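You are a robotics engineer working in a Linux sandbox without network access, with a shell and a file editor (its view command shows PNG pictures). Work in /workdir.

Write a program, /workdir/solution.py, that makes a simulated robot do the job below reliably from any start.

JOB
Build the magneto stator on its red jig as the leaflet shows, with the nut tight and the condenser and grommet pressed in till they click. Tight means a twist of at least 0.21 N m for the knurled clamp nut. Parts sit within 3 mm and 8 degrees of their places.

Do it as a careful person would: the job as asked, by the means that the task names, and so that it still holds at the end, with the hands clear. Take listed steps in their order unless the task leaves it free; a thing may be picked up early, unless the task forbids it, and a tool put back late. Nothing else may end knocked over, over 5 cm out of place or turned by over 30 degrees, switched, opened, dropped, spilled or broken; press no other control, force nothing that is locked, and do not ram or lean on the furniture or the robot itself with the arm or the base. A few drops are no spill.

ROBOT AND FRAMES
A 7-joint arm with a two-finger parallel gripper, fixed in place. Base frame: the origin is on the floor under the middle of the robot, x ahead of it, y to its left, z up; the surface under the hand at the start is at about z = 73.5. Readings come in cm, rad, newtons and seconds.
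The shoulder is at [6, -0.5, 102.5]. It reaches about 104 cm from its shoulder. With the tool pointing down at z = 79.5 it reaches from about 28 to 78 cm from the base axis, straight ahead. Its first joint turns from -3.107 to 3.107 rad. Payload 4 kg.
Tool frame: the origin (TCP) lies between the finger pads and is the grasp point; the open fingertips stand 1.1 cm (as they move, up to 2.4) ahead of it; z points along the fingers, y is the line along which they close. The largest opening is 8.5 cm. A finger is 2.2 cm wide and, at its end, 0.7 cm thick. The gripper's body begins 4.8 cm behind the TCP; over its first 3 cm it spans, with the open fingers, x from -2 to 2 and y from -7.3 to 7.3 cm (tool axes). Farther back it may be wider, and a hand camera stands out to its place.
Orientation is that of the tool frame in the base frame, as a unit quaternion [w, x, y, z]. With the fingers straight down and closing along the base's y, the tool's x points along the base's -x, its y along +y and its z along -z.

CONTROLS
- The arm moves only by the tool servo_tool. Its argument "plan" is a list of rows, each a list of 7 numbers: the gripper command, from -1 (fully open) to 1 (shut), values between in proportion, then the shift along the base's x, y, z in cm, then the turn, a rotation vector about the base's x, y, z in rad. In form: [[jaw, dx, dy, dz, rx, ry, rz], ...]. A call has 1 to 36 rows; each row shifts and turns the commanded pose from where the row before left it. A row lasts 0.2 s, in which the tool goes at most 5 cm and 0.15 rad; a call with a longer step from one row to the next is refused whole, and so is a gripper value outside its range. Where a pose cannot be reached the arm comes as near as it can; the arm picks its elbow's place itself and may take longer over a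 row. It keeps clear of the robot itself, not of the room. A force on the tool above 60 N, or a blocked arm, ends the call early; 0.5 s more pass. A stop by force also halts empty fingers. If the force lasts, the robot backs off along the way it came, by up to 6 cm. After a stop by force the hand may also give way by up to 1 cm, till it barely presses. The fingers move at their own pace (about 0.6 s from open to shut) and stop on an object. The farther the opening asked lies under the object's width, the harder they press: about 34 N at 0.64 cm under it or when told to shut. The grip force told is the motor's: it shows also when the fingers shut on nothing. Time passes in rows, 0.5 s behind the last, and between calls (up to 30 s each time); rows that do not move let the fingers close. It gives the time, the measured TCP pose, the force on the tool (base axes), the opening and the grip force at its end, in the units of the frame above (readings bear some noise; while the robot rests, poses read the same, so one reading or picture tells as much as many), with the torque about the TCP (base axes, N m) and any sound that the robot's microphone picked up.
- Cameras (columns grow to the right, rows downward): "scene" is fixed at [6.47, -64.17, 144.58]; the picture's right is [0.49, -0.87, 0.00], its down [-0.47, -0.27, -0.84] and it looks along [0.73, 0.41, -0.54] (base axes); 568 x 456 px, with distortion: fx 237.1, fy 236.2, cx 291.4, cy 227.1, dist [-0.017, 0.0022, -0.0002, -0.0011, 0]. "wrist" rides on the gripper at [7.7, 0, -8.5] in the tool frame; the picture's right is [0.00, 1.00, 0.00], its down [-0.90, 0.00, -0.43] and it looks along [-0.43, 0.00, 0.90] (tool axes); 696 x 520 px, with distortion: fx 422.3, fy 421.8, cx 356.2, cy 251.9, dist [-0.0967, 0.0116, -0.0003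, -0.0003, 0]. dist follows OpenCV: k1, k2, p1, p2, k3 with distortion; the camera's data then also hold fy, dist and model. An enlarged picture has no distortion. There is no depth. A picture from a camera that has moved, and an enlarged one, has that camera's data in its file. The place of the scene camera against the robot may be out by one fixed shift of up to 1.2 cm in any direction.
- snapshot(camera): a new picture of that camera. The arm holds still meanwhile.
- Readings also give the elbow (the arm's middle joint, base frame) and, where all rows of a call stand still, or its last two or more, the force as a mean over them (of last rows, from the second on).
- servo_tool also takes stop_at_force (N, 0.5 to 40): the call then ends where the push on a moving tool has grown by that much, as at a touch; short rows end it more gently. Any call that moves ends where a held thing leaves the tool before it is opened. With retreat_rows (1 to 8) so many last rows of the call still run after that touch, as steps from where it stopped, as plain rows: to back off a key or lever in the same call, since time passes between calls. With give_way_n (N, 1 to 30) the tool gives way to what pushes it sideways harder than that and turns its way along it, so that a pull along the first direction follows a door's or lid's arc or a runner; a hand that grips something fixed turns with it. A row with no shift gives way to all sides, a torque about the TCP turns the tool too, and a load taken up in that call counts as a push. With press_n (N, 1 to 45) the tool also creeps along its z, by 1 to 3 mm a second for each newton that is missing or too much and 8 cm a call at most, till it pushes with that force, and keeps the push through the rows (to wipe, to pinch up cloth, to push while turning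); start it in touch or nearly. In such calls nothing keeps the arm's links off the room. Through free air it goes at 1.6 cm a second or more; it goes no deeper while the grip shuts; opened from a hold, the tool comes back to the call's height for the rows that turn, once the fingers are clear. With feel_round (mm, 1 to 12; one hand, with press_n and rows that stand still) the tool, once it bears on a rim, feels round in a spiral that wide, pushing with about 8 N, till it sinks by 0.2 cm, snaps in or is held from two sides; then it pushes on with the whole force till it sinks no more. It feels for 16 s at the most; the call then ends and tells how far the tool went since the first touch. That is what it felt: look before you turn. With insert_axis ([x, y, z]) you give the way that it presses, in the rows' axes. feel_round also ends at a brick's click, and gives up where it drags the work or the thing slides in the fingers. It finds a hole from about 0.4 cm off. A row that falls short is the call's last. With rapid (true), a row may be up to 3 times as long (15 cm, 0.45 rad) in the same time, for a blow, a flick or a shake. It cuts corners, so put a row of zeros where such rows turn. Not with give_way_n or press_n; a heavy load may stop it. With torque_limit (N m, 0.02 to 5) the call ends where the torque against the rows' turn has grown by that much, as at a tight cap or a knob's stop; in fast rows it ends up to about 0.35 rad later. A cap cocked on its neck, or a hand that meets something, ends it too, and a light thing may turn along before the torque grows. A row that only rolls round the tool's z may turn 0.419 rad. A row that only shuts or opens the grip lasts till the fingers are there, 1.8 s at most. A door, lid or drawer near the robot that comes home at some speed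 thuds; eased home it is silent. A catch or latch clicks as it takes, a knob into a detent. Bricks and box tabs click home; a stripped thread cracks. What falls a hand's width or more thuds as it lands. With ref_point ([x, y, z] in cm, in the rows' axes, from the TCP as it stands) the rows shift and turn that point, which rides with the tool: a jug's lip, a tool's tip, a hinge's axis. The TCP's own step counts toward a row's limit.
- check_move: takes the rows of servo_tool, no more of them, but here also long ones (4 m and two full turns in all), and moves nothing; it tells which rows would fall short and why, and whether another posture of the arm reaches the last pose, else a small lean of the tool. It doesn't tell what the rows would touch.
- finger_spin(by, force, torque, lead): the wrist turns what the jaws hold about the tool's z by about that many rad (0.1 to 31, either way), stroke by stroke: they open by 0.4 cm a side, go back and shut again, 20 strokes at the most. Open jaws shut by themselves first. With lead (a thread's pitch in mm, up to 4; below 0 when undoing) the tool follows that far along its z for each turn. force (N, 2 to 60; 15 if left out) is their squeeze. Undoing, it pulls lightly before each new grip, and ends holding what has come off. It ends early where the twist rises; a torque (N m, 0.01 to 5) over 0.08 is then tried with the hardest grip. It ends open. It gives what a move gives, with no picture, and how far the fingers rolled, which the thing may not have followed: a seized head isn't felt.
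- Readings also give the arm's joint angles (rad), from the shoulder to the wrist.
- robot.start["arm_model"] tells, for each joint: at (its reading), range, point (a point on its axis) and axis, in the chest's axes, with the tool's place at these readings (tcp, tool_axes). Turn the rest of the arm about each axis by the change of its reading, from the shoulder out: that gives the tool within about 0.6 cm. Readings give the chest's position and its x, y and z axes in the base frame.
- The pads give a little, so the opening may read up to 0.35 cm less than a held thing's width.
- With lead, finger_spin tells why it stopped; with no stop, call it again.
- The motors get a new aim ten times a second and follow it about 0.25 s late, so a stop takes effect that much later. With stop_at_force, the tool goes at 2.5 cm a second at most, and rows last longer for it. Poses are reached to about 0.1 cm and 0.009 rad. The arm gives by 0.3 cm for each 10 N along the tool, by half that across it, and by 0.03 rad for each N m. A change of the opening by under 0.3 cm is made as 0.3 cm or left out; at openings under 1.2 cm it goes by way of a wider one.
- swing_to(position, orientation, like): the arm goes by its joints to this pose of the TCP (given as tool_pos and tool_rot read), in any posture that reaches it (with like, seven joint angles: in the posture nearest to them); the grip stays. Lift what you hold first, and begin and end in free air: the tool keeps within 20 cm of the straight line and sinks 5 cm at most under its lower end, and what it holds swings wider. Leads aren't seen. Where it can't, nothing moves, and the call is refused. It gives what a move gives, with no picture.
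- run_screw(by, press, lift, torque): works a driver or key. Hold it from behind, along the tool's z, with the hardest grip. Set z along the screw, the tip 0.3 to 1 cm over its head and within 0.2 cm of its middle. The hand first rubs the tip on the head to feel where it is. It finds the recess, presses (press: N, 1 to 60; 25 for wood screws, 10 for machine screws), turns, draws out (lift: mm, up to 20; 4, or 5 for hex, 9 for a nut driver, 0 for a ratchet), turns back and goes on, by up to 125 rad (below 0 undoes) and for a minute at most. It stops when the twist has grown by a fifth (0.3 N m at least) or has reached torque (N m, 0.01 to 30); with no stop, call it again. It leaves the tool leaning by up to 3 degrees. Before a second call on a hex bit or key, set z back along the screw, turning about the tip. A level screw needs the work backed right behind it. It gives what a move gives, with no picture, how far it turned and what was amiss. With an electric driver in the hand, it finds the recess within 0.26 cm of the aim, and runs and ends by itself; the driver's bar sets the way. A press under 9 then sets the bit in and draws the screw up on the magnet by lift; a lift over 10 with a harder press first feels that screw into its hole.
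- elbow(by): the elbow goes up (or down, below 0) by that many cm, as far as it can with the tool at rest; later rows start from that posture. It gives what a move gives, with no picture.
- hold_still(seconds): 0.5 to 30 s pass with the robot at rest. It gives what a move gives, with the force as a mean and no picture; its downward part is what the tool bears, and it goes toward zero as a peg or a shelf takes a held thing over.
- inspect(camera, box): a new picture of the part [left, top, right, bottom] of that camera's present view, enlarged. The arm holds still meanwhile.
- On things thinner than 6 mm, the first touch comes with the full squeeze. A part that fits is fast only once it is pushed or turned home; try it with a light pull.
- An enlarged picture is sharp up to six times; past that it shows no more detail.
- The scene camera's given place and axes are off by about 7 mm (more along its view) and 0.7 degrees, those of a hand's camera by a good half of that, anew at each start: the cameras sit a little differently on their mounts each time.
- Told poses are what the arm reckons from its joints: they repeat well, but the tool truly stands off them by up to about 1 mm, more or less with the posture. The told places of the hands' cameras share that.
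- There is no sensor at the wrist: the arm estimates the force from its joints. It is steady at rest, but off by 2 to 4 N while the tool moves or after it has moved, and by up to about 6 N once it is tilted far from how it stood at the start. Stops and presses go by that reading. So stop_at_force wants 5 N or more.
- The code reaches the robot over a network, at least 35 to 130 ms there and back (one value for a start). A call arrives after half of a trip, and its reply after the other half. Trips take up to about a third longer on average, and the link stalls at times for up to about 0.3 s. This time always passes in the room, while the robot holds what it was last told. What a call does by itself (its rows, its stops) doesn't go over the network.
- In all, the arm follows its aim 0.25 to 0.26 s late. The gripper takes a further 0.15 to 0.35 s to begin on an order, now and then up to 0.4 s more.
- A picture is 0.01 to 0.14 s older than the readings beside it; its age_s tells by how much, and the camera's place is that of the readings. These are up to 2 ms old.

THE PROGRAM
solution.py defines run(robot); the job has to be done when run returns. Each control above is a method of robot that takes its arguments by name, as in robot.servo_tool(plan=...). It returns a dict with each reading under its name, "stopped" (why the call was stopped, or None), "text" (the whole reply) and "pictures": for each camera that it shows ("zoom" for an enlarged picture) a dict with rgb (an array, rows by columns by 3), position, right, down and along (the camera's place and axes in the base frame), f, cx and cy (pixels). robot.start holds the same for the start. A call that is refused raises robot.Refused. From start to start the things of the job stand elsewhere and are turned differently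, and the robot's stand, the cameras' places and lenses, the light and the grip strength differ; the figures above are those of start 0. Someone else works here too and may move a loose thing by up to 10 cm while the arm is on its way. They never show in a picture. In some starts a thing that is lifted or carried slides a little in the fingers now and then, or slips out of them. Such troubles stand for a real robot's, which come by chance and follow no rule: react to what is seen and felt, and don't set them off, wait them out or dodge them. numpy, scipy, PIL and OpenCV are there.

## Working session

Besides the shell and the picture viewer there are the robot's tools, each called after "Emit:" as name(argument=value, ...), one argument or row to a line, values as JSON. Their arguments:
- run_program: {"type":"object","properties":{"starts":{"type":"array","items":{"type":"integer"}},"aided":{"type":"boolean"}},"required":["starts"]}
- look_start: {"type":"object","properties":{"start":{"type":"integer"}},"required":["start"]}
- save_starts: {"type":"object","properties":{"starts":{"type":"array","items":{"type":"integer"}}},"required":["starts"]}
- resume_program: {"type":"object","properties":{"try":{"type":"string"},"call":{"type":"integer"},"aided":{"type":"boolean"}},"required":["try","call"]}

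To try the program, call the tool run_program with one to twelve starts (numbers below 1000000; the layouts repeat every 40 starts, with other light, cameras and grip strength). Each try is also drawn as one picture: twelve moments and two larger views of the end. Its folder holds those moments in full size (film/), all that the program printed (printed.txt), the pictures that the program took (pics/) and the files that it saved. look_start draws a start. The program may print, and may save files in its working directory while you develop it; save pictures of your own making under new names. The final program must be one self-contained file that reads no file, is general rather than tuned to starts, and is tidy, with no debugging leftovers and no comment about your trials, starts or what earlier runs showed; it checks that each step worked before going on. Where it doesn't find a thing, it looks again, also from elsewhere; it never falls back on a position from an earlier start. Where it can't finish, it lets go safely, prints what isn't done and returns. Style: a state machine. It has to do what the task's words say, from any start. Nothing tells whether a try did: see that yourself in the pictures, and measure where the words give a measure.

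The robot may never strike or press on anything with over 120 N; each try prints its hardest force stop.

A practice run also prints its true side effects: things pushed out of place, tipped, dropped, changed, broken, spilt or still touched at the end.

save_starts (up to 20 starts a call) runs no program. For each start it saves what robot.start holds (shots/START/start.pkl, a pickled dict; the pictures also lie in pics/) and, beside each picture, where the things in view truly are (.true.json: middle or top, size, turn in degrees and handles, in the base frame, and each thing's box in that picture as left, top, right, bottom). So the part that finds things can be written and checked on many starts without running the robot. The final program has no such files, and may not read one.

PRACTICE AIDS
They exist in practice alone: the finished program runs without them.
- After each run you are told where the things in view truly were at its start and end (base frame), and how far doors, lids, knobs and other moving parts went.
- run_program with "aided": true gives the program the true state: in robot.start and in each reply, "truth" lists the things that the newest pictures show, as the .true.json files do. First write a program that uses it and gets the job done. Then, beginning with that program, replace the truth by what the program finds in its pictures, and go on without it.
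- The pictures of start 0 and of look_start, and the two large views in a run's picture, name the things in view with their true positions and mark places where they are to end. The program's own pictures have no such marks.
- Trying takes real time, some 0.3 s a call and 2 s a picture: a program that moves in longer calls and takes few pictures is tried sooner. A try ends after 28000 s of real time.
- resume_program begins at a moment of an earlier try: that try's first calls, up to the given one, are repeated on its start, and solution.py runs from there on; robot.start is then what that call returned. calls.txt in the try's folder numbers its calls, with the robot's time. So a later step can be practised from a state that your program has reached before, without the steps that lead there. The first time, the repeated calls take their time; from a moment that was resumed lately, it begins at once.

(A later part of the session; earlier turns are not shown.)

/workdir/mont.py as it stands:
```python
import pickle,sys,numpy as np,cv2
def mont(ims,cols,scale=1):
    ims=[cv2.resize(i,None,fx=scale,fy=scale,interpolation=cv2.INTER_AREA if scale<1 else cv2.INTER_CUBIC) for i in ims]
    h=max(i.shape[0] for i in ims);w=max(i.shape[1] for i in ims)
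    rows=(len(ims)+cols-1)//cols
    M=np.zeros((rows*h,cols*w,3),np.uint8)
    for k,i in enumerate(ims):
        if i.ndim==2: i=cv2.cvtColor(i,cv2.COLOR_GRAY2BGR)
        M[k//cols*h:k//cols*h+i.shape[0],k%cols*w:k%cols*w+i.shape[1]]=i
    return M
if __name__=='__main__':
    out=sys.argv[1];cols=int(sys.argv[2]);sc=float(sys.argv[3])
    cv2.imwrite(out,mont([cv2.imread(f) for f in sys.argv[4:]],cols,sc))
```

View /workdir/v/a.png

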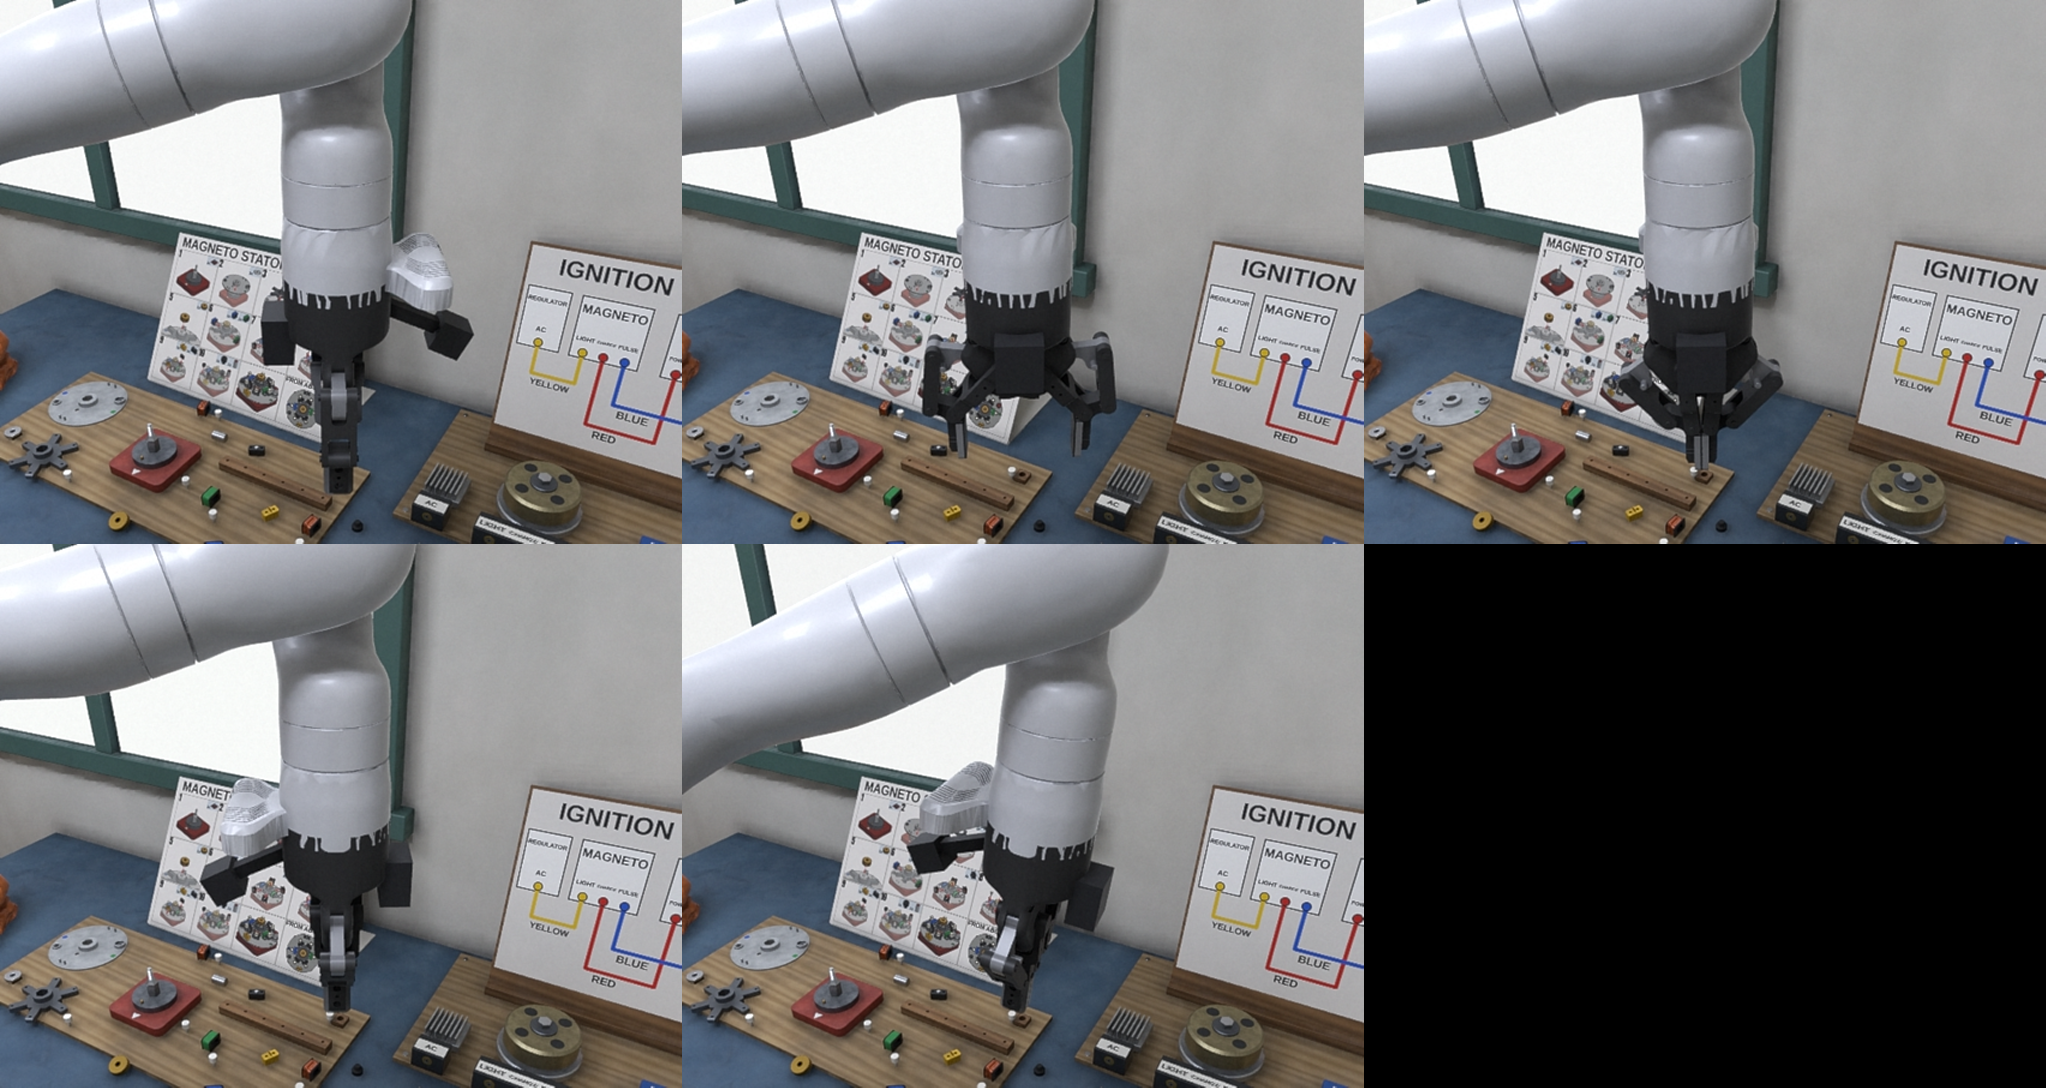

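View /workdir/v/b.png

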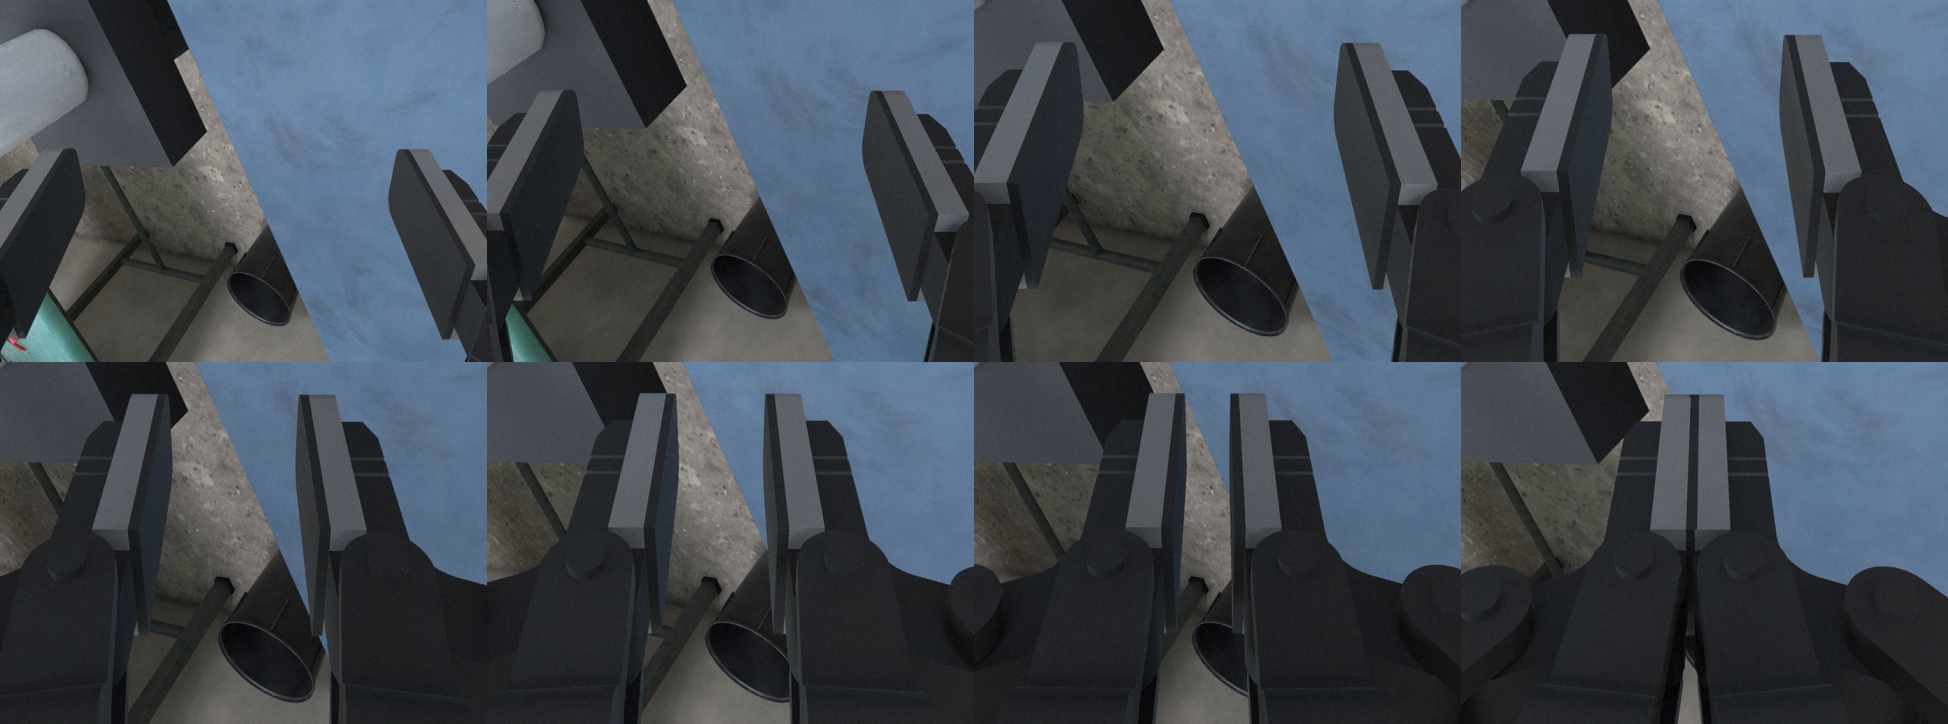

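View /workdir/v/c.png

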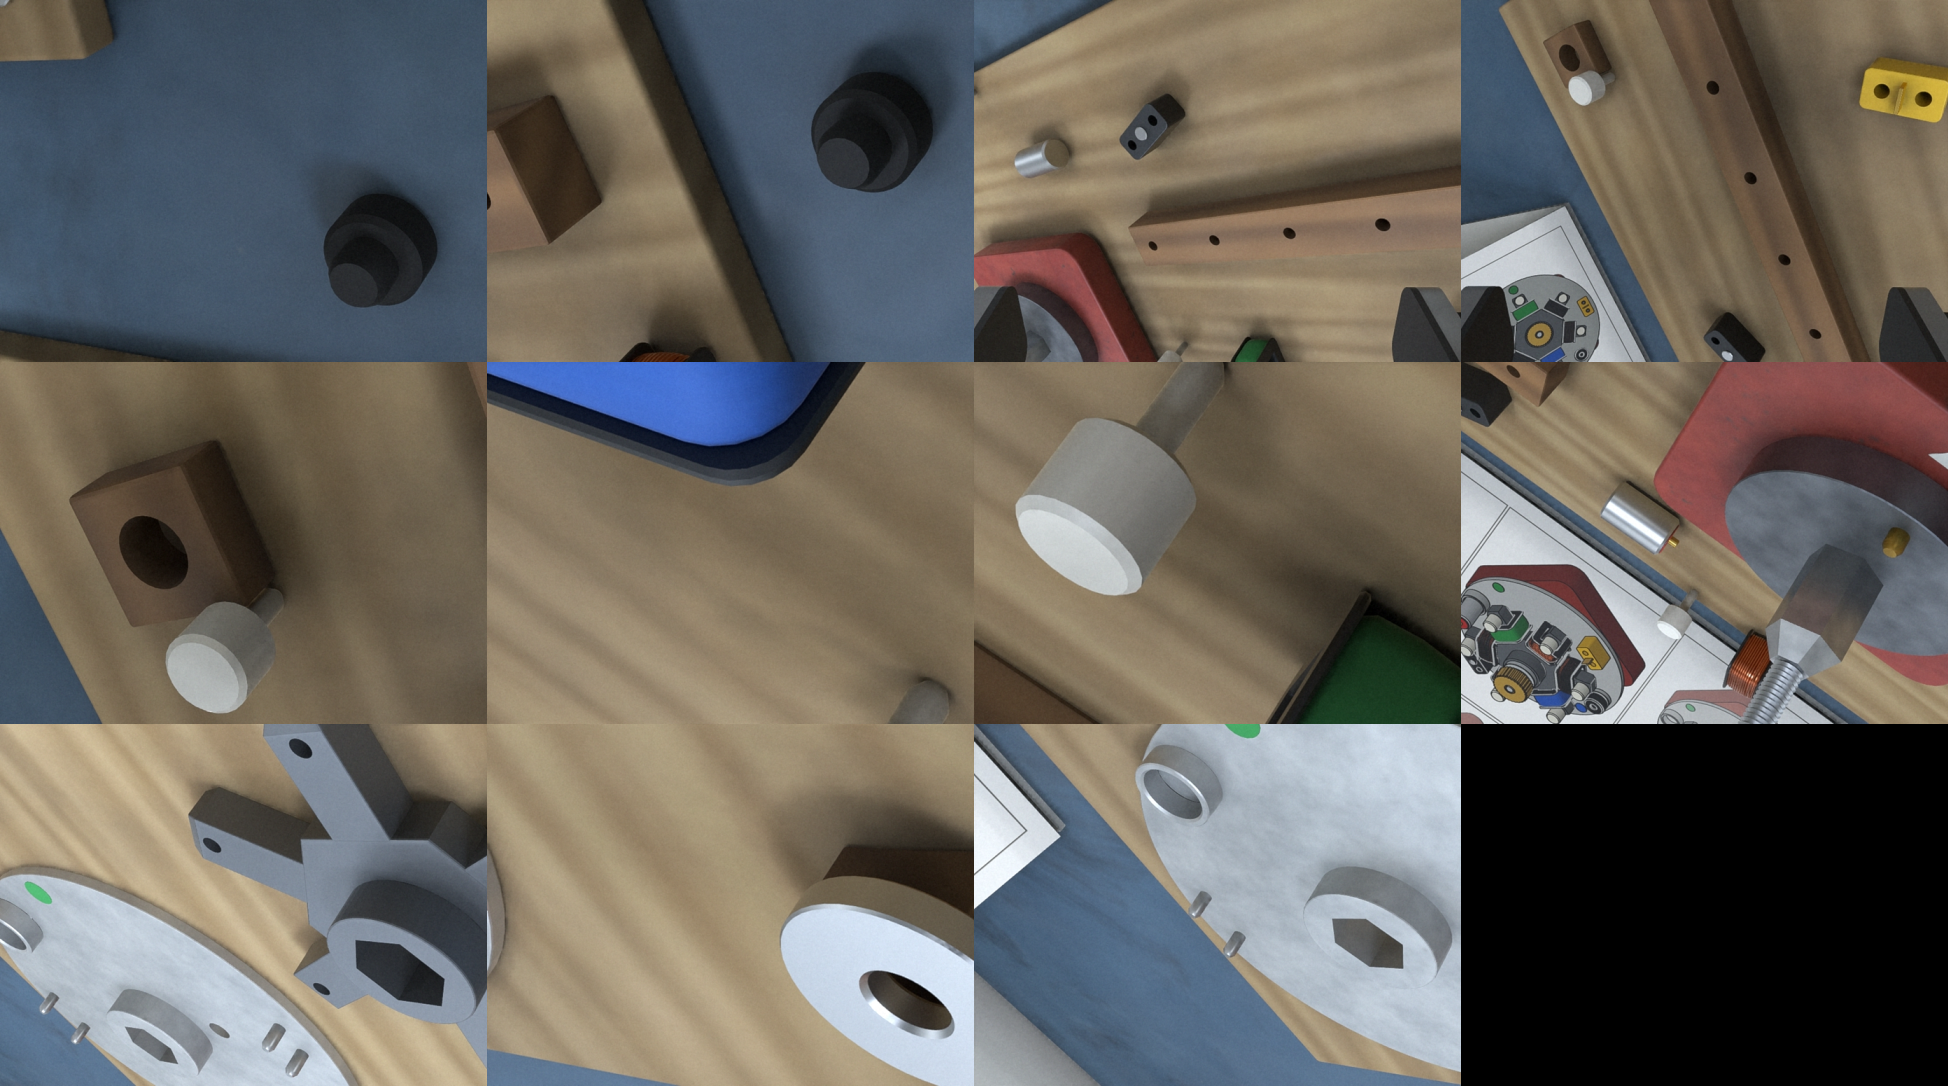

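```bash
cd /workdir; mkdir -p src
cat > src/10_geo.py <<'E'
# ---------------------------------------------------------------- frames (4 x 4, cm and rad)

EX, EY, EZ = np.eye(3)


def frame(pos=(0, 0, 0), turn=(0, 0, 0)):
    T = np.eye(4)
    T[:3, :3] = cv2.Rodrigues(np.array(turn, float))[0]
    T[:3, 3] = pos
    return T


def shift(x=0.0, y=0.0, z=0.0):
    return frame((x, y, z))


def rot_x(a):
    return frame(turn=(a, 0, 0))


def rot_y(a):
    return frame(turn=(0, a, 0))


def rot_z(a):
    return frame(turn=(0, 0, a))


def inv(T):
    return np.linalg.inv(T)


def apply(T, pts):
    return np.asarray(pts, float) @ T[:3, :3].T + T[:3, 3]


def turn_of(T):
    return Rotation.from_matrix(T[:3, :3]).as_rotvec()


def moved(T, by):
    return frame(by) @ T


def turned(T, turn, about=None):
    """T turned by a rotation vector in outer axes, about a point (its origin if left out)."""
    about = T[:3, 3] if about is None else np.asarray(about)
    return frame(about, turn) @ frame(-about) @ T


def norm(v):
    return np.linalg.norm(v, axis=-1)


def unit(v):
    return v / np.maximum(norm(v), 1e-12)[..., None]


def wrap(a):
    return (a + PI) % (2 * PI) - PI


def turn_between(a, b):
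    """The shortest rotation vector that takes direction a to direction b."""
    axis = np.cross(a, b)
    if norm(axis) < 1e-9:
        axis = np.cross(a, EX if abs(a[0]) < 0.9 else EY)
    return unit(axis) * np.arctan2(norm(np.cross(a, b)), np.dot(a, b))


def gap(A, B):
    """Distance and angle between two frames."""
    return norm(A[:3, 3] - B[:3, 3]), norm(turn_of(inv(A) @ B))


# ---------------------------------------------------------------- solid models

def circle(r, n=None):
    """An outline: the directions of its sides' normals and their distances from the middle."""
    n = n or (64 if r > 3 else 32 if r > 0.5 else 20)
    return np.arange(n) * 2 * PI / n, np.full(n, r * (1 - (PI / n) ** 2 / 6))


def hexagon(flats):
    return (np.arange(6) + 0.5) * PI / 3, np.full(6, flats / 2)


def rect(a, b, r=0.0):
    ang = np.arange(20 if r else 4) * 2 * PI / (20 if r else 4)
    return ang, np.abs(np.cos(ang)) * (a / 2 - r) + np.abs(np.sin(ang)) * (b / 2 - r) + r


class Loft:
    """A convex solid: an outline swept along z through rings (z, inset), less convex holes."""

    def __init__(self, stuff, outline, rings, at=None, holes=(), edged=True):
        self.stuff, self.holes, self.edged = stuff, holes, edged
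        at = np.eye(4) if at is None else at
        rings = np.array([r if isinstance(r, tuple) else (r, 0.0) for r in rings], float)
        ang, dist = outline
        side = np.c_[np.cos(ang), np.sin(ang)]
        pairs = np.stack([np.roll(side, 1, 0), side], 1)
        verts = []
        for z, inset in rings:
            xy = np.linalg.solve(pairs, (np.c_[np.roll(dist, 1), dist] - inset)[..., None])[..., 0]
            verts.append(np.c_[xy, np.full(len(xy), z)])
        bands = [unit(np.c_[side * dz, np.full(len(side), di)]) for dz, di in np.diff(rings, axis=0)]
        self.verts = apply(at, np.array(verts))
        self.bands = np.array(bands) @ at[:3, :3].T
        self.axis = at[:3, 2]
        self.normals = np.vstack([*self.bands, -self.axis, self.axis])
        corners = self.verts.reshape(-1, 3)
        self.offsets = (corners @ self.normals.T).max(0)
        self.middle = (corners.min(0) + corners.max(0)) / 2
        self.radius = norm(corners - self.middle).max()

    def edges(self):
        """Rows of both ends of each edge and the normals of the two faces that meet there."""
        cap = np.tile(self.axis, (self.verts.shape[1], 1))
        faces = [-cap, *self.bands, cap]
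        rows = [np.hstack([v, np.roll(v, -1, 0), faces[k], faces[k + 1]])
                for k, v in enumerate(self.verts)]
        rows += [np.hstack([self.verts[k], self.verts[k + 1], np.roll(b, 1, 0), b])
                 for k, b in enumerate(self.bands)]
        return np.vstack(rows)

    def span(self, eye, rays, grow=0.0):
        """Where each ray from the eye enters and leaves the convex hull."""
        speed = rays @ self.normals.T
        speed[np.abs(speed) < 1e-9] = 1e-9
        t = (self.offsets + grow - self.normals @ eye) / speed
        return np.where(speed < 0, t, -1e9).max(1), np.where(speed > 0, t, 1e9).min(1)

    def hit(self, eye, rays, shrink=0.0):
        """How far along each unit ray the solid is met (inf: it is missed)."""
        out = np.full(len(rays), np.inf)
        to = self.middle - eye
        near = np.flatnonzero(to @ to - (rays @ to) ** 2 < self.radius ** 2)
        if len(near):
            first, last = self.span(eye, rays[near], -shrink)
            for hole in self.holes:
                begin, end = hole.span(eye, rays[near], shrink + 1e-4)
                first = np.where((begin <= first) & (first < end), end, first)
            out[near] = np.where((first < last) & (first > 0), first, np.inf)
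        return out

    def distance(self, pts):
        """A lower bound of each point's distance from the convex hull, below 0 inside it."""
        return (pts @ self.normals.T - self.offsets).max(-1)


class Model:
    """A rigid thing made of lofts, with points sampled along its edges."""

    def __init__(self, lofts, pitch=0.1, marks=()):
        self.lofts = lofts
        self.corners = np.vstack([s.verts.reshape(-1, 3) for s in lofts])
        self.middle = (self.corners.min(0) + self.corners.max(0)) / 2
        self.radius = norm(self.corners - self.middle).max()
        rows = [s.edges() for s in lofts if s.edged]
        rows += [h.edges() for s in lofts for h in s.holes if h.edged]
        for outline, at in marks:
            flat = Loft(None, outline, [-1, 0], at).edges()
            rows.append(flat[len(outline[0]):2 * len(outline[0])])
        a, b, left, right = np.split(np.vstack(rows), 4, axis=1)
        count = np.ceil(norm(b - a) / pitch - 0.013).astype(int)
        k = np.repeat(np.arange(len(a)), count)
        part = (np.concatenate([np.arange(n) for n in count]) + 0.5) / count[k]
        self.pts = a[k] + (b - a)[k] * part[:, None]
        self.along = unit(b - a)[k]
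        self.length = norm(b - a)[k] / count[k]
        self.left, self.right = left[k], right[k]
        self.sharp = (self.left * self.right).sum(1) < np.cos(np.radians(28))

    def cast(self, eye, rays, shrink=0.0):
        """Depth of each ray's first hit, and the number of the loft that it meets."""
        depth = np.array([s.hit(eye, rays, shrink) for s in self.lofts])
        return depth.min(0), depth.argmin(0)

    def hides(self, eye, pts, margin=0.0):
        """Which points lie behind this thing, as seen from the eye."""
        to = pts - eye
        return self.cast(eye, unit(to), 0.004 - margin)[0] < norm(to) - 0.02

    def seen_edges(self, eye):
        """Numbers of the edge points that show: creases and the silhouette."""
        to = eye - self.pts
        rim = ((to * self.left).sum(1) > 0) != ((to * self.right).sum(1) > 0)
        idx = np.flatnonzero(self.sharp | rim)
        return idx[~self.hides(eye, self.pts[idx])]
E
cat > src/00_head.py <<'E'
import numpy as np
import cv2
from scipy.spatial.transform import Rotation

PI = np.pi

E
cat > dev.py <<'E'
import glob,json,os,sys,pickle
_g=globals()
for _f in sorted(glob.glob('/workdir/src/*.py')):
    exec(compile(open(_f).read(),_f,'exec'),_g)
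from mont import mont
def loadpic(f):
    d=json.load(open(f[:-4]+'.json')); d['rgb']=cv2.imread(f)[...,::-1].copy(); return d
E
cat > shape.py <<'E'
# development: fit shape parameters + hand-eye
from dev import *
class V:
    def __init__(s,f):
        d=loadpic(f); s.rgb=d['rgb']; s.f,s.c=d['f'],np.array([d['cx'],d['cy']])
        T=np.eye(4); T[:3,:3]=Rotation.from_matrix(np.array([d['right'],d['down'],d['along']]).T).as_matrix(); T[:3,3]=d['position']; s.T=T
        s.img=cv2.GaussianBlur(np.log(s.rgb.astype(np.float32)+20),(0,0),1.0)
    def proj(s,p): return p[:,:2]/p[:,2:]*s.f+s.c
def search(img,uv,n,R):
    ts=np.arange(-R-1,R+1.01,0.5); tg=np.c_[-n[:,1],n[:,0]]
    pr=0
    for o in (-1.5,0,1.5):
        m=(uv[:,None]+n[:,None]*ts[None,:,None]+tg[:,None]*o).astype(np.float32)
        pr=pr+cv2.remap(img,m[...,0],m[...,1],cv2.INTER_LINEAR,borderMode=cv2.BORDER_REPLICATE)/3
    g=norm(pr[:,2:]-pr[:,:-2]); ts=ts[1:-1]
    pk=(g[:,1:-1]>g[:,:-2])&(g[:,1:-1]>=g[:,2:])
    sub=0.25*(g[:,:-2]-g[:,2:])/np.minimum(g[:,:-2]-2*g[:,1:-1]+g[:,2:],-1e-9)
    t=ts[1:-1]+np.clip(sub,-.5,.5); s=np.clip(g[:,1:-1]-0.015,0,None); s=s/(s+0.05)*pk*np.exp(-0.5*(t/(R/2))**2)
    k=s.argmax(1); i=np.arange(len(k)); return t[i,k],s[i,k]
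def solve(items,P,free,he,ranges=(20,12,8,6,4,3,3,2,2),freehe=True,pv=(0.05,0.002),psig=0.3):
    # items: list of dict(make=fn(P)->Model,T=pose,views=[V],dv=[6-vectors])
    for it in items: it.setdefault('dv',[np.zeros(6) for v in it['views']])
    P0=dict(P)
    for R in ranges:
        n=6+len(free)+sum(6+6*len(it['views']) for it in items); H=np.zeros((n,n)); b=np.zeros(n); o=6+len(free); stat=[]
        H[:6,:6]+=np.diag([1/.4**2]*3+[1/.01**2]*3)*(1 if freehe else 1e9)
        for j,k in enumerate(free): H[6+j,6+j]+=1/psig**2; b[6+j]+=(P0[k]-P[k])/psig**2
        for it in items:
            M=it['make'](P); dM={}
            for j,k in enumerate(free):
                for e in (1e-5,-1e-5):
                    M2=it['make']({**P,k:P[k]+e})
                    if len(M2.pts)==len(M.pts):
                        if np.abs(M2.pts-M.pts).max()>0: dM[j]=(M2.pts-M.pts)/e
                        break
            po=o; o+=6; H[po:po+6,po:po+6]+=np.diag([1]*3+[it.get('rp',10)]*3)
            for v,dv in zip(it['views'],it['dv']):
                def uvof(pts,he_=he,T=it['T'],dv_=dv): return v.proj(apply(inv(v.T@he_@frame(dv_[:3],dv_[3:]))@T,pts))
                A=inv(v.T@he@frame(dv[:3],dv[3:]))@it['T']; idx=M.seen_edges(inv(A)[:3,3]); p=M.pts[idx]; uv=uvof(p)
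                ok=(uv>5).all(1)&(uv<np.array(v.rgb.shape[1::-1])-5).all(1); idx,p,uv=idx[ok],p[ok],uv[ok]
                t=uvof(p+M.along[idx]*.01)-uv; fs=norm(t)/.01; t=unit(t); nn=np.c_[-t[:,1],t[:,0]]
                r,s=search(v.img,uv,nn,R); w=s*np.minimum(M.length[idx]*fs/8,1)/max(R/2,1)**2
                J=np.zeros((len(p),n)); e=1e-5
                for k in range(6):
                    d=np.zeros(6); d[k]=e; D=frame(d[:3],d[3:])
                    J[:,k]=((uvof(p,he_=he@D)-uv)*nn).sum(1)/e
                    J[:,po+k]=((uvof(p,T=it['T']@D)-uv)*nn).sum(1)/e
                    J[:,o+k]=((uvof(p,dv_=dv+d)-uv)*nn).sum(1)/e
                if R<=12:
                  for j,d in dM.items(): J[:,6+j]=((uvof(p+d[idx]*e)-uv)*nn).sum(1)/e
                H+=J.T@(J*w[:,None]); b+=J.T@(w*r)
                pw=np.array([1/pv[0]**2]*3+[1/pv[1]**2]*3); H[o:o+6,o:o+6]+=np.diag(pw); b[o:o+6]-=pw*dv
                o+=6; stat.append(np.average(s>0.15,weights=M.length[idx])); v.last=(uv,s)
        x=np.linalg.solve(H,b); he=he@frame(x[:3],x[3:6]); o=6+len(free)
        for j,k in enumerate(free): P[k]+=x[6+j]
        for it in items:
            it['T']=it['T']@frame(x[o:o+3],x[o+3:o+6]); o+=6
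            for dv in it['dv']: dv+=x[o:o+6]; o+=6
    sd=np.sqrt(np.diag(np.linalg.inv(H)))
    print('support',np.round(stat,2)); print('he',he[:3,3].round(3),turn_of(he).round(4))
    print({k:(round(float(P[k]),3),round(float(sd[6+j]),3)) for j,k in enumerate(free)})
    for it in items: print(it['T'][:3,3].round(3),np.degrees(turn_of(it['T'])).round(2), 'dv',np.round([d[:3] for d in it['dv']],2).tolist())
    return he
def show(items,out,cols=2,sc=1):
    ims=[]
    for it in items:
        for v in it['views']:
            im=v.rgb[...,::-1].copy()
            for (u,w),s in zip(*v.last): cv2.circle(im,(int(u*8),int(w*8)),8,(0,255,0) if s>.15 else (0,0,255),-1,cv2.LINE_AA,3)
            ims.append(im)
    cv2.imwrite(out,mont(ims,cols,sc))
F6=sorted(glob.glob('runs/006_start0/pics/*zoom.png')); F7=sorted(glob.glob('runs/007_start0/pics/*zoom.png'))
def back(v,uv,z,he=np.eye(4)):
    T=v.T@he; d=T[:3,:3]@np.r_[(np.array(uv)-v.c)/v.f,1]; return T[:3,3]+d*(z-T[2,3])/d[2]
def tri(vs,uvs,he=np.eye(4)):
    A=np.zeros((3,3));b=np.zeros(3)
    for v,uv in zip(vs,uvs):
        T=v.T@he; d=unit(T[:3,:3]@np.r_[(np.array(uv)-v.c)/v.f,1]); Q=np.eye(3)-np.outer(d,d); A+=Q;b+=Q@T[:3,3]
    return np.linalg.solve(A,b)
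E
python3 - <<'E'
from shape import *
vs=[V(f) for f in F6[:4]]
O=np.array([[0,0],[696,0],[0,517],[696,517]])
for name,uv in dict(stud=[(337,407),(1036,412),(334,938),(1021,936)],dowel=[(471,169),(1142,372),(231,892),(895,692)],tri=[(582,46),(1217,410),(154,928),(787,569)],tri2=[(548,117),(1208,353),(166,872),(821,640)]).items():
    print(name,tri(vs,np.array(uv)-O).round(2))
vs=[V(f) for f in F6[4:8]]
O=np.array([[0,0],[487,0],[974,0],[1461,0]])
for name,uv in dict(blue=[(342,70),(608,87),(1115,269),(1786,280)],green=[(150,280),(828,275),(1340,83),(1594,63)],hole=[(182,147),(685,231),(1260,227),(1755,145)],grom=[(261,45),(585,161),(1179,296),(1828,232)],cup=[(214,306),(865,226),(1268,48),(1557,139)],boss=[(235,195),(728,198),(1217,193),(1700,192)],
  p1=[(119,90),(647,290),(1318,272),(1818,88)],p2=[(102,113),(626,276),(1297,287),(1836,113)],p3=[(355,258),(825,76),(1090,100),(1607,279)],p4=[(326,283),(857,109),(1121,67),(1579,252)]).items():
    print(name,(tri(vs,(np.array(uv)-O)/.7)-[70,25.5,74.5]).round(2))
E
```

```text
stud [62.9   1.92 83.41]
dowel [60.11  1.93 78.88]
tri [57.54  1.93 77.18]
tri2 [58.72  1.93 77.45]
blue [-0.06  6.27  0.98]
green [-0.1  -6.47  0.97]
hole [-2.88 -0.09  0.99]
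grom [-3.05  5.07  1.24]
cup [ 2.89 -5.3   1.59]
boss [-0.08 -0.1   1.75]
p1 [-6.26 -0.41  1.11]
p2 [-5.96  0.24  2.18]
p3 [5.97 0.76 1.67]
p4 [ 5.97 -1.03  1.64]
```

```bash
cd /workdir; cat > m1.py <<'E'
from shape import *
def jig(P):
    z0=-P['zd']; zb=P['zb']-P['zd']
    return Model([Loft('red',rect(P['ja'],P['jb'],P['jr']),[z0,zb]),
      Loft('grey',circle(P['dr']),[zb,0]),
      Loft('grey',hexagon(P['hex']),[0,P['h1'],(P['h2'],P['hi'])]),
      Loft('steel',circle(P['sr'],20),[P['h2'],P['s1'],(8.2-P['zd'],P['si'])]),
      Loft('brass',circle(P['wr']),[0,P['w1'],(P['w2'],P['wi'])],shift(-P['wx']))],0.13,
      marks=[((np.radians([0,120,240]),np.full(3,P['tr'])),shift(-P['tx'],0,zb))])
def plate(P):
    t=P['t']; hx=Loft(None,hexagon(P['phex']),[0,1.2]); 
    g=shift(P['gx'],P['gy']); c=shift(P['cx'],P['cy'])
    L=[Loft('alu',circle(7.2),[0,t],holes=[Loft(None,hexagon(P['phex']),[0,t],edged=False),Loft(None,circle(P['hr']),[0,t],shift(-P['wx'])),Loft(None,circle(P['gi'],32),[0,t],g,edged=False)]),
       Loft('alu',circle(P['br']),[t,1.2],holes=[hx]),
       Loft('alu',circle(P['go']),[t,P['gh']],g,holes=[Loft(None,circle(P['gi'],32),[0,P['gh']],g)]),
       Loft('alu',circle(P['co']),[t,P['ch']],c,holes=[Loft(None,circle(P['ci']),[t,P['ch']],c)])]
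    for x,y in ((P['ax'],P['ay']+P['ad']),(P['ax'],P['ay']-P['ad']),(P['bx'],P['by']+P['bd']),(P['bx'],P['by']-P['bd'])):
        L.append(Loft('alu',circle(P['pr']),[t,P['p1'],(P['p2'],P['pi'])],shift(x,y)))
    return Model(L,0.13,marks=[(circle(P['mr'],20),shift(0,s*P['my'],t)) for s in (1,-1)])
def core(P):
    t=P['ct']
    L=[Loft('iron',hexagon(P['cb']),[0,t],holes=[Loft(None,hexagon(P['chex']),[0,t],edged=False)]),Loft('iron',circle(P['cr']),[t,2.0],holes=[Loft(None,hexagon(P['chex']),[0,2.0])])]
    for k in range(6):
        A=rot_z(PI/6+k*PI/3)
        L.append(Loft('iron',rect(t,P['pw']),[P['cb']/2,P['pl1'],(5.5,P['pli'])],A@shift(z=t/2)@rot_y(PI/2),holes=[Loft(None,circle(P['phr']),[0,t],A@shift(P['phx']))]))
    return Model(L,0.13)
if __name__=='__main__':
    P=dict(zd=3.0,zb=2.0,ja=11.5,jb=11.5,jr=1.2,dr=3.6,hex=1.8,h1=2.2,h2=3.0,hi=0.35,sr=0.4,s1=5.1,si=0.08,wr=0.25,w1=0.45,w2=0.6,wi=0.08,wx=2.8,tr=0.38,tx=4.7)
    P.update(t=0.4,phex=1.9,gx=-2.95,gy=5.15,cx=2.95,cy=-5.2,hr=0.35,gi=0.5,br=1.7,go=0.85,gh=0.7,co=1.0,ch=1.0,ci=0.8,ax=-6,ay=0.3,ad=0.6,bx=6,by=0,bd=0.9,pr=0.18,p1=1.0,p2=1.15,pi=0.07,mr=0.48,my=6.37)
    P.update(ct=1.0,cb=4.8,chex=1.9,cr=1.6,pw=1.3,pl1=5.3,pli=0.15,phr=0.24,phx=4.9)
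    he=np.eye(4); v=V(F6[0]); he[:3,3]=v.T[:3,:3].T@[0,0,-0.65]
    items=[dict(make=jig,T=frame((63,2,77.5)),views=[V(f) for f in F6[:4]],rp=1e6),dict(make=plate,T=frame((70,25.5,74.5)),views=[V(f) for f in F6[4:8]]),dict(make=core,T=frame((55.1,19.9,74.5),(0,0,np.radians(-5))),views=[V(f) for f in F6[8:12]])]
    items[0]['rp']=10
    he=solve(items,P,[],he,ranges=(20,14,10))
    he=solve(items,P,list(P),he,ranges=(12,12,10,8,6,4,3,3))
    show(items[:1],'v/a.png');show(items[1:],'v/b.png',3,0.95)
    pickle.dump((P,he,[(i['T'],i['dv']) for i in items]),open('m1.pkl','wb'))
E
time python3 m1.py
```

```text
support [0.98 0.97 0.92 0.69 0.98 1.   0.98 0.97 0.83 0.86 0.89 0.83]
he [ 0.16  -0.465  0.43 ] [-0.009  -0.0001 -0.0001]
{}
[62.912  1.93  77.322] [ 0.02 -0.14  0.4 ] dv [[0.01, -0.07, -0.0], [0.01, -0.07, -0.04], [-0.01, -0.08, -0.11], [-0.06, -0.07, 0.01]]
[69.921 25.39  74.5  ] [-0.1   0.17  0.04] dv [[0.01, 0.03, 0.0], [0.02, 0.02, 0.01], [0.01, 0.02, 0.01], [0.02, 0.02, 0.03]]
[55.058 19.819 74.571] [ 0.3  -0.44 -4.84] dv [[0.01, 0.07, 0.0], [-0.01, 0.05, 0.02], [0.02, 0.04, 0.05], [-0.01, 0.05, 0.02]]
support [0.98 0.98 0.99 0.97 0.96 0.96 0.95 0.95 0.9  0.93 0.96 0.88]
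he [ 0.189 -0.279  0.503] [ 0.0009 -0.0001 -0.0016]
{'zd': (3.039, 0.019), 'zb': (1.773, 0.025), 'ja': (11.217, 0.032), 'jb': (11.204, 0.031), 'jr': (1.2, 0.3), 'dr': (3.592, 0.01), 'hex': (1.806, 0.006), 'h1': (2.439, 0.012), 'h2': (3.172, 0.014), 'hi': (0.436, 0.004), 'sr': (0.395, 0.003), 's1': (4.97, 0.028), 'si': (0.09, 0.004), 'wr': (0.242, 0.005), 'w1': (0.391, 0.034), 'w2': (0.575, 0.017), 'wi': (0.078, 0.008), 'wx': (2.808, 0.008), 'tr': (0.428, 0.004), 'tx': (4.619, 0.014), 't': (0.284, 0.01), 'phex': (1.843, 0.008), 'gx': (-3.0, 0.008), 'gy': (5.202, 0.007), 'cx': (3.012, 0.008), 'cy': (-5.183, 0.007), 'hr': (0.366, 0.007), 'gi': (0.533, 0.006), 'br': (1.787, 0.004), 'go': (0.823, 0.005), 'gh': (0.608, 0.017), 'co': (0.955, 0.005), 'ch': (0.816, 0.016), 'ci': (0.892, 0.005), 'ax': (-6.107, 0.012), 'ay': (0.127, 0.014), 'ad': (0.601, 0.012), 'bx': (6.102, 0.012), 'by': (-0.012, 0.015), 'bd': (0.901, 0.013), 'pr': (0.083, 0.007), 'p1': (1.067, 0.03), 'p2': (1.183, 0.065), 'pi': (0.068, 0.029), 'mr': (0.493, 0.005), 'my': (6.417, 0.007), 'ct': (0.974, 0.006), 'cb': (5.273, 0.005), 'chex': (1.847, 0.006), 'cr': (1.591, 0.003), 'pw': (1.381, 0.003), 'pl1': (5.226, 0.017), 'pli': (0.127, 0.007), 'phr': (0.219, 0.003), 'phx': (4.898, 0.005)}
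[62.882  1.899 77.585] [-0.02  0.04  0.01] dv [[-0.01, -0.0, 0.0], [-0.01, 0.0, -0.01], [0.01, 0.02, -0.0], [0.01, -0.02, 0.01]]
[69.921 25.385 74.48 ] [-0.04 -0.02  0.04] dv [[-0.01, -0.0, -0.01], [0.01, -0.01, 0.0], [0.0, -0.01, -0.01], [0.01, 0.0, 0.01]]
[55.016 19.792 74.488] [-0.04 -0.08 -4.69] dv [[0.0, 0.01, 0.0], [-0.01, 0.01, 0.01], [0.0, 0.0, 0.01], [-0.01, 0.01, 0.0]]
real	0m7.203s
user	0m11.112s
sys	0m0.116s
```

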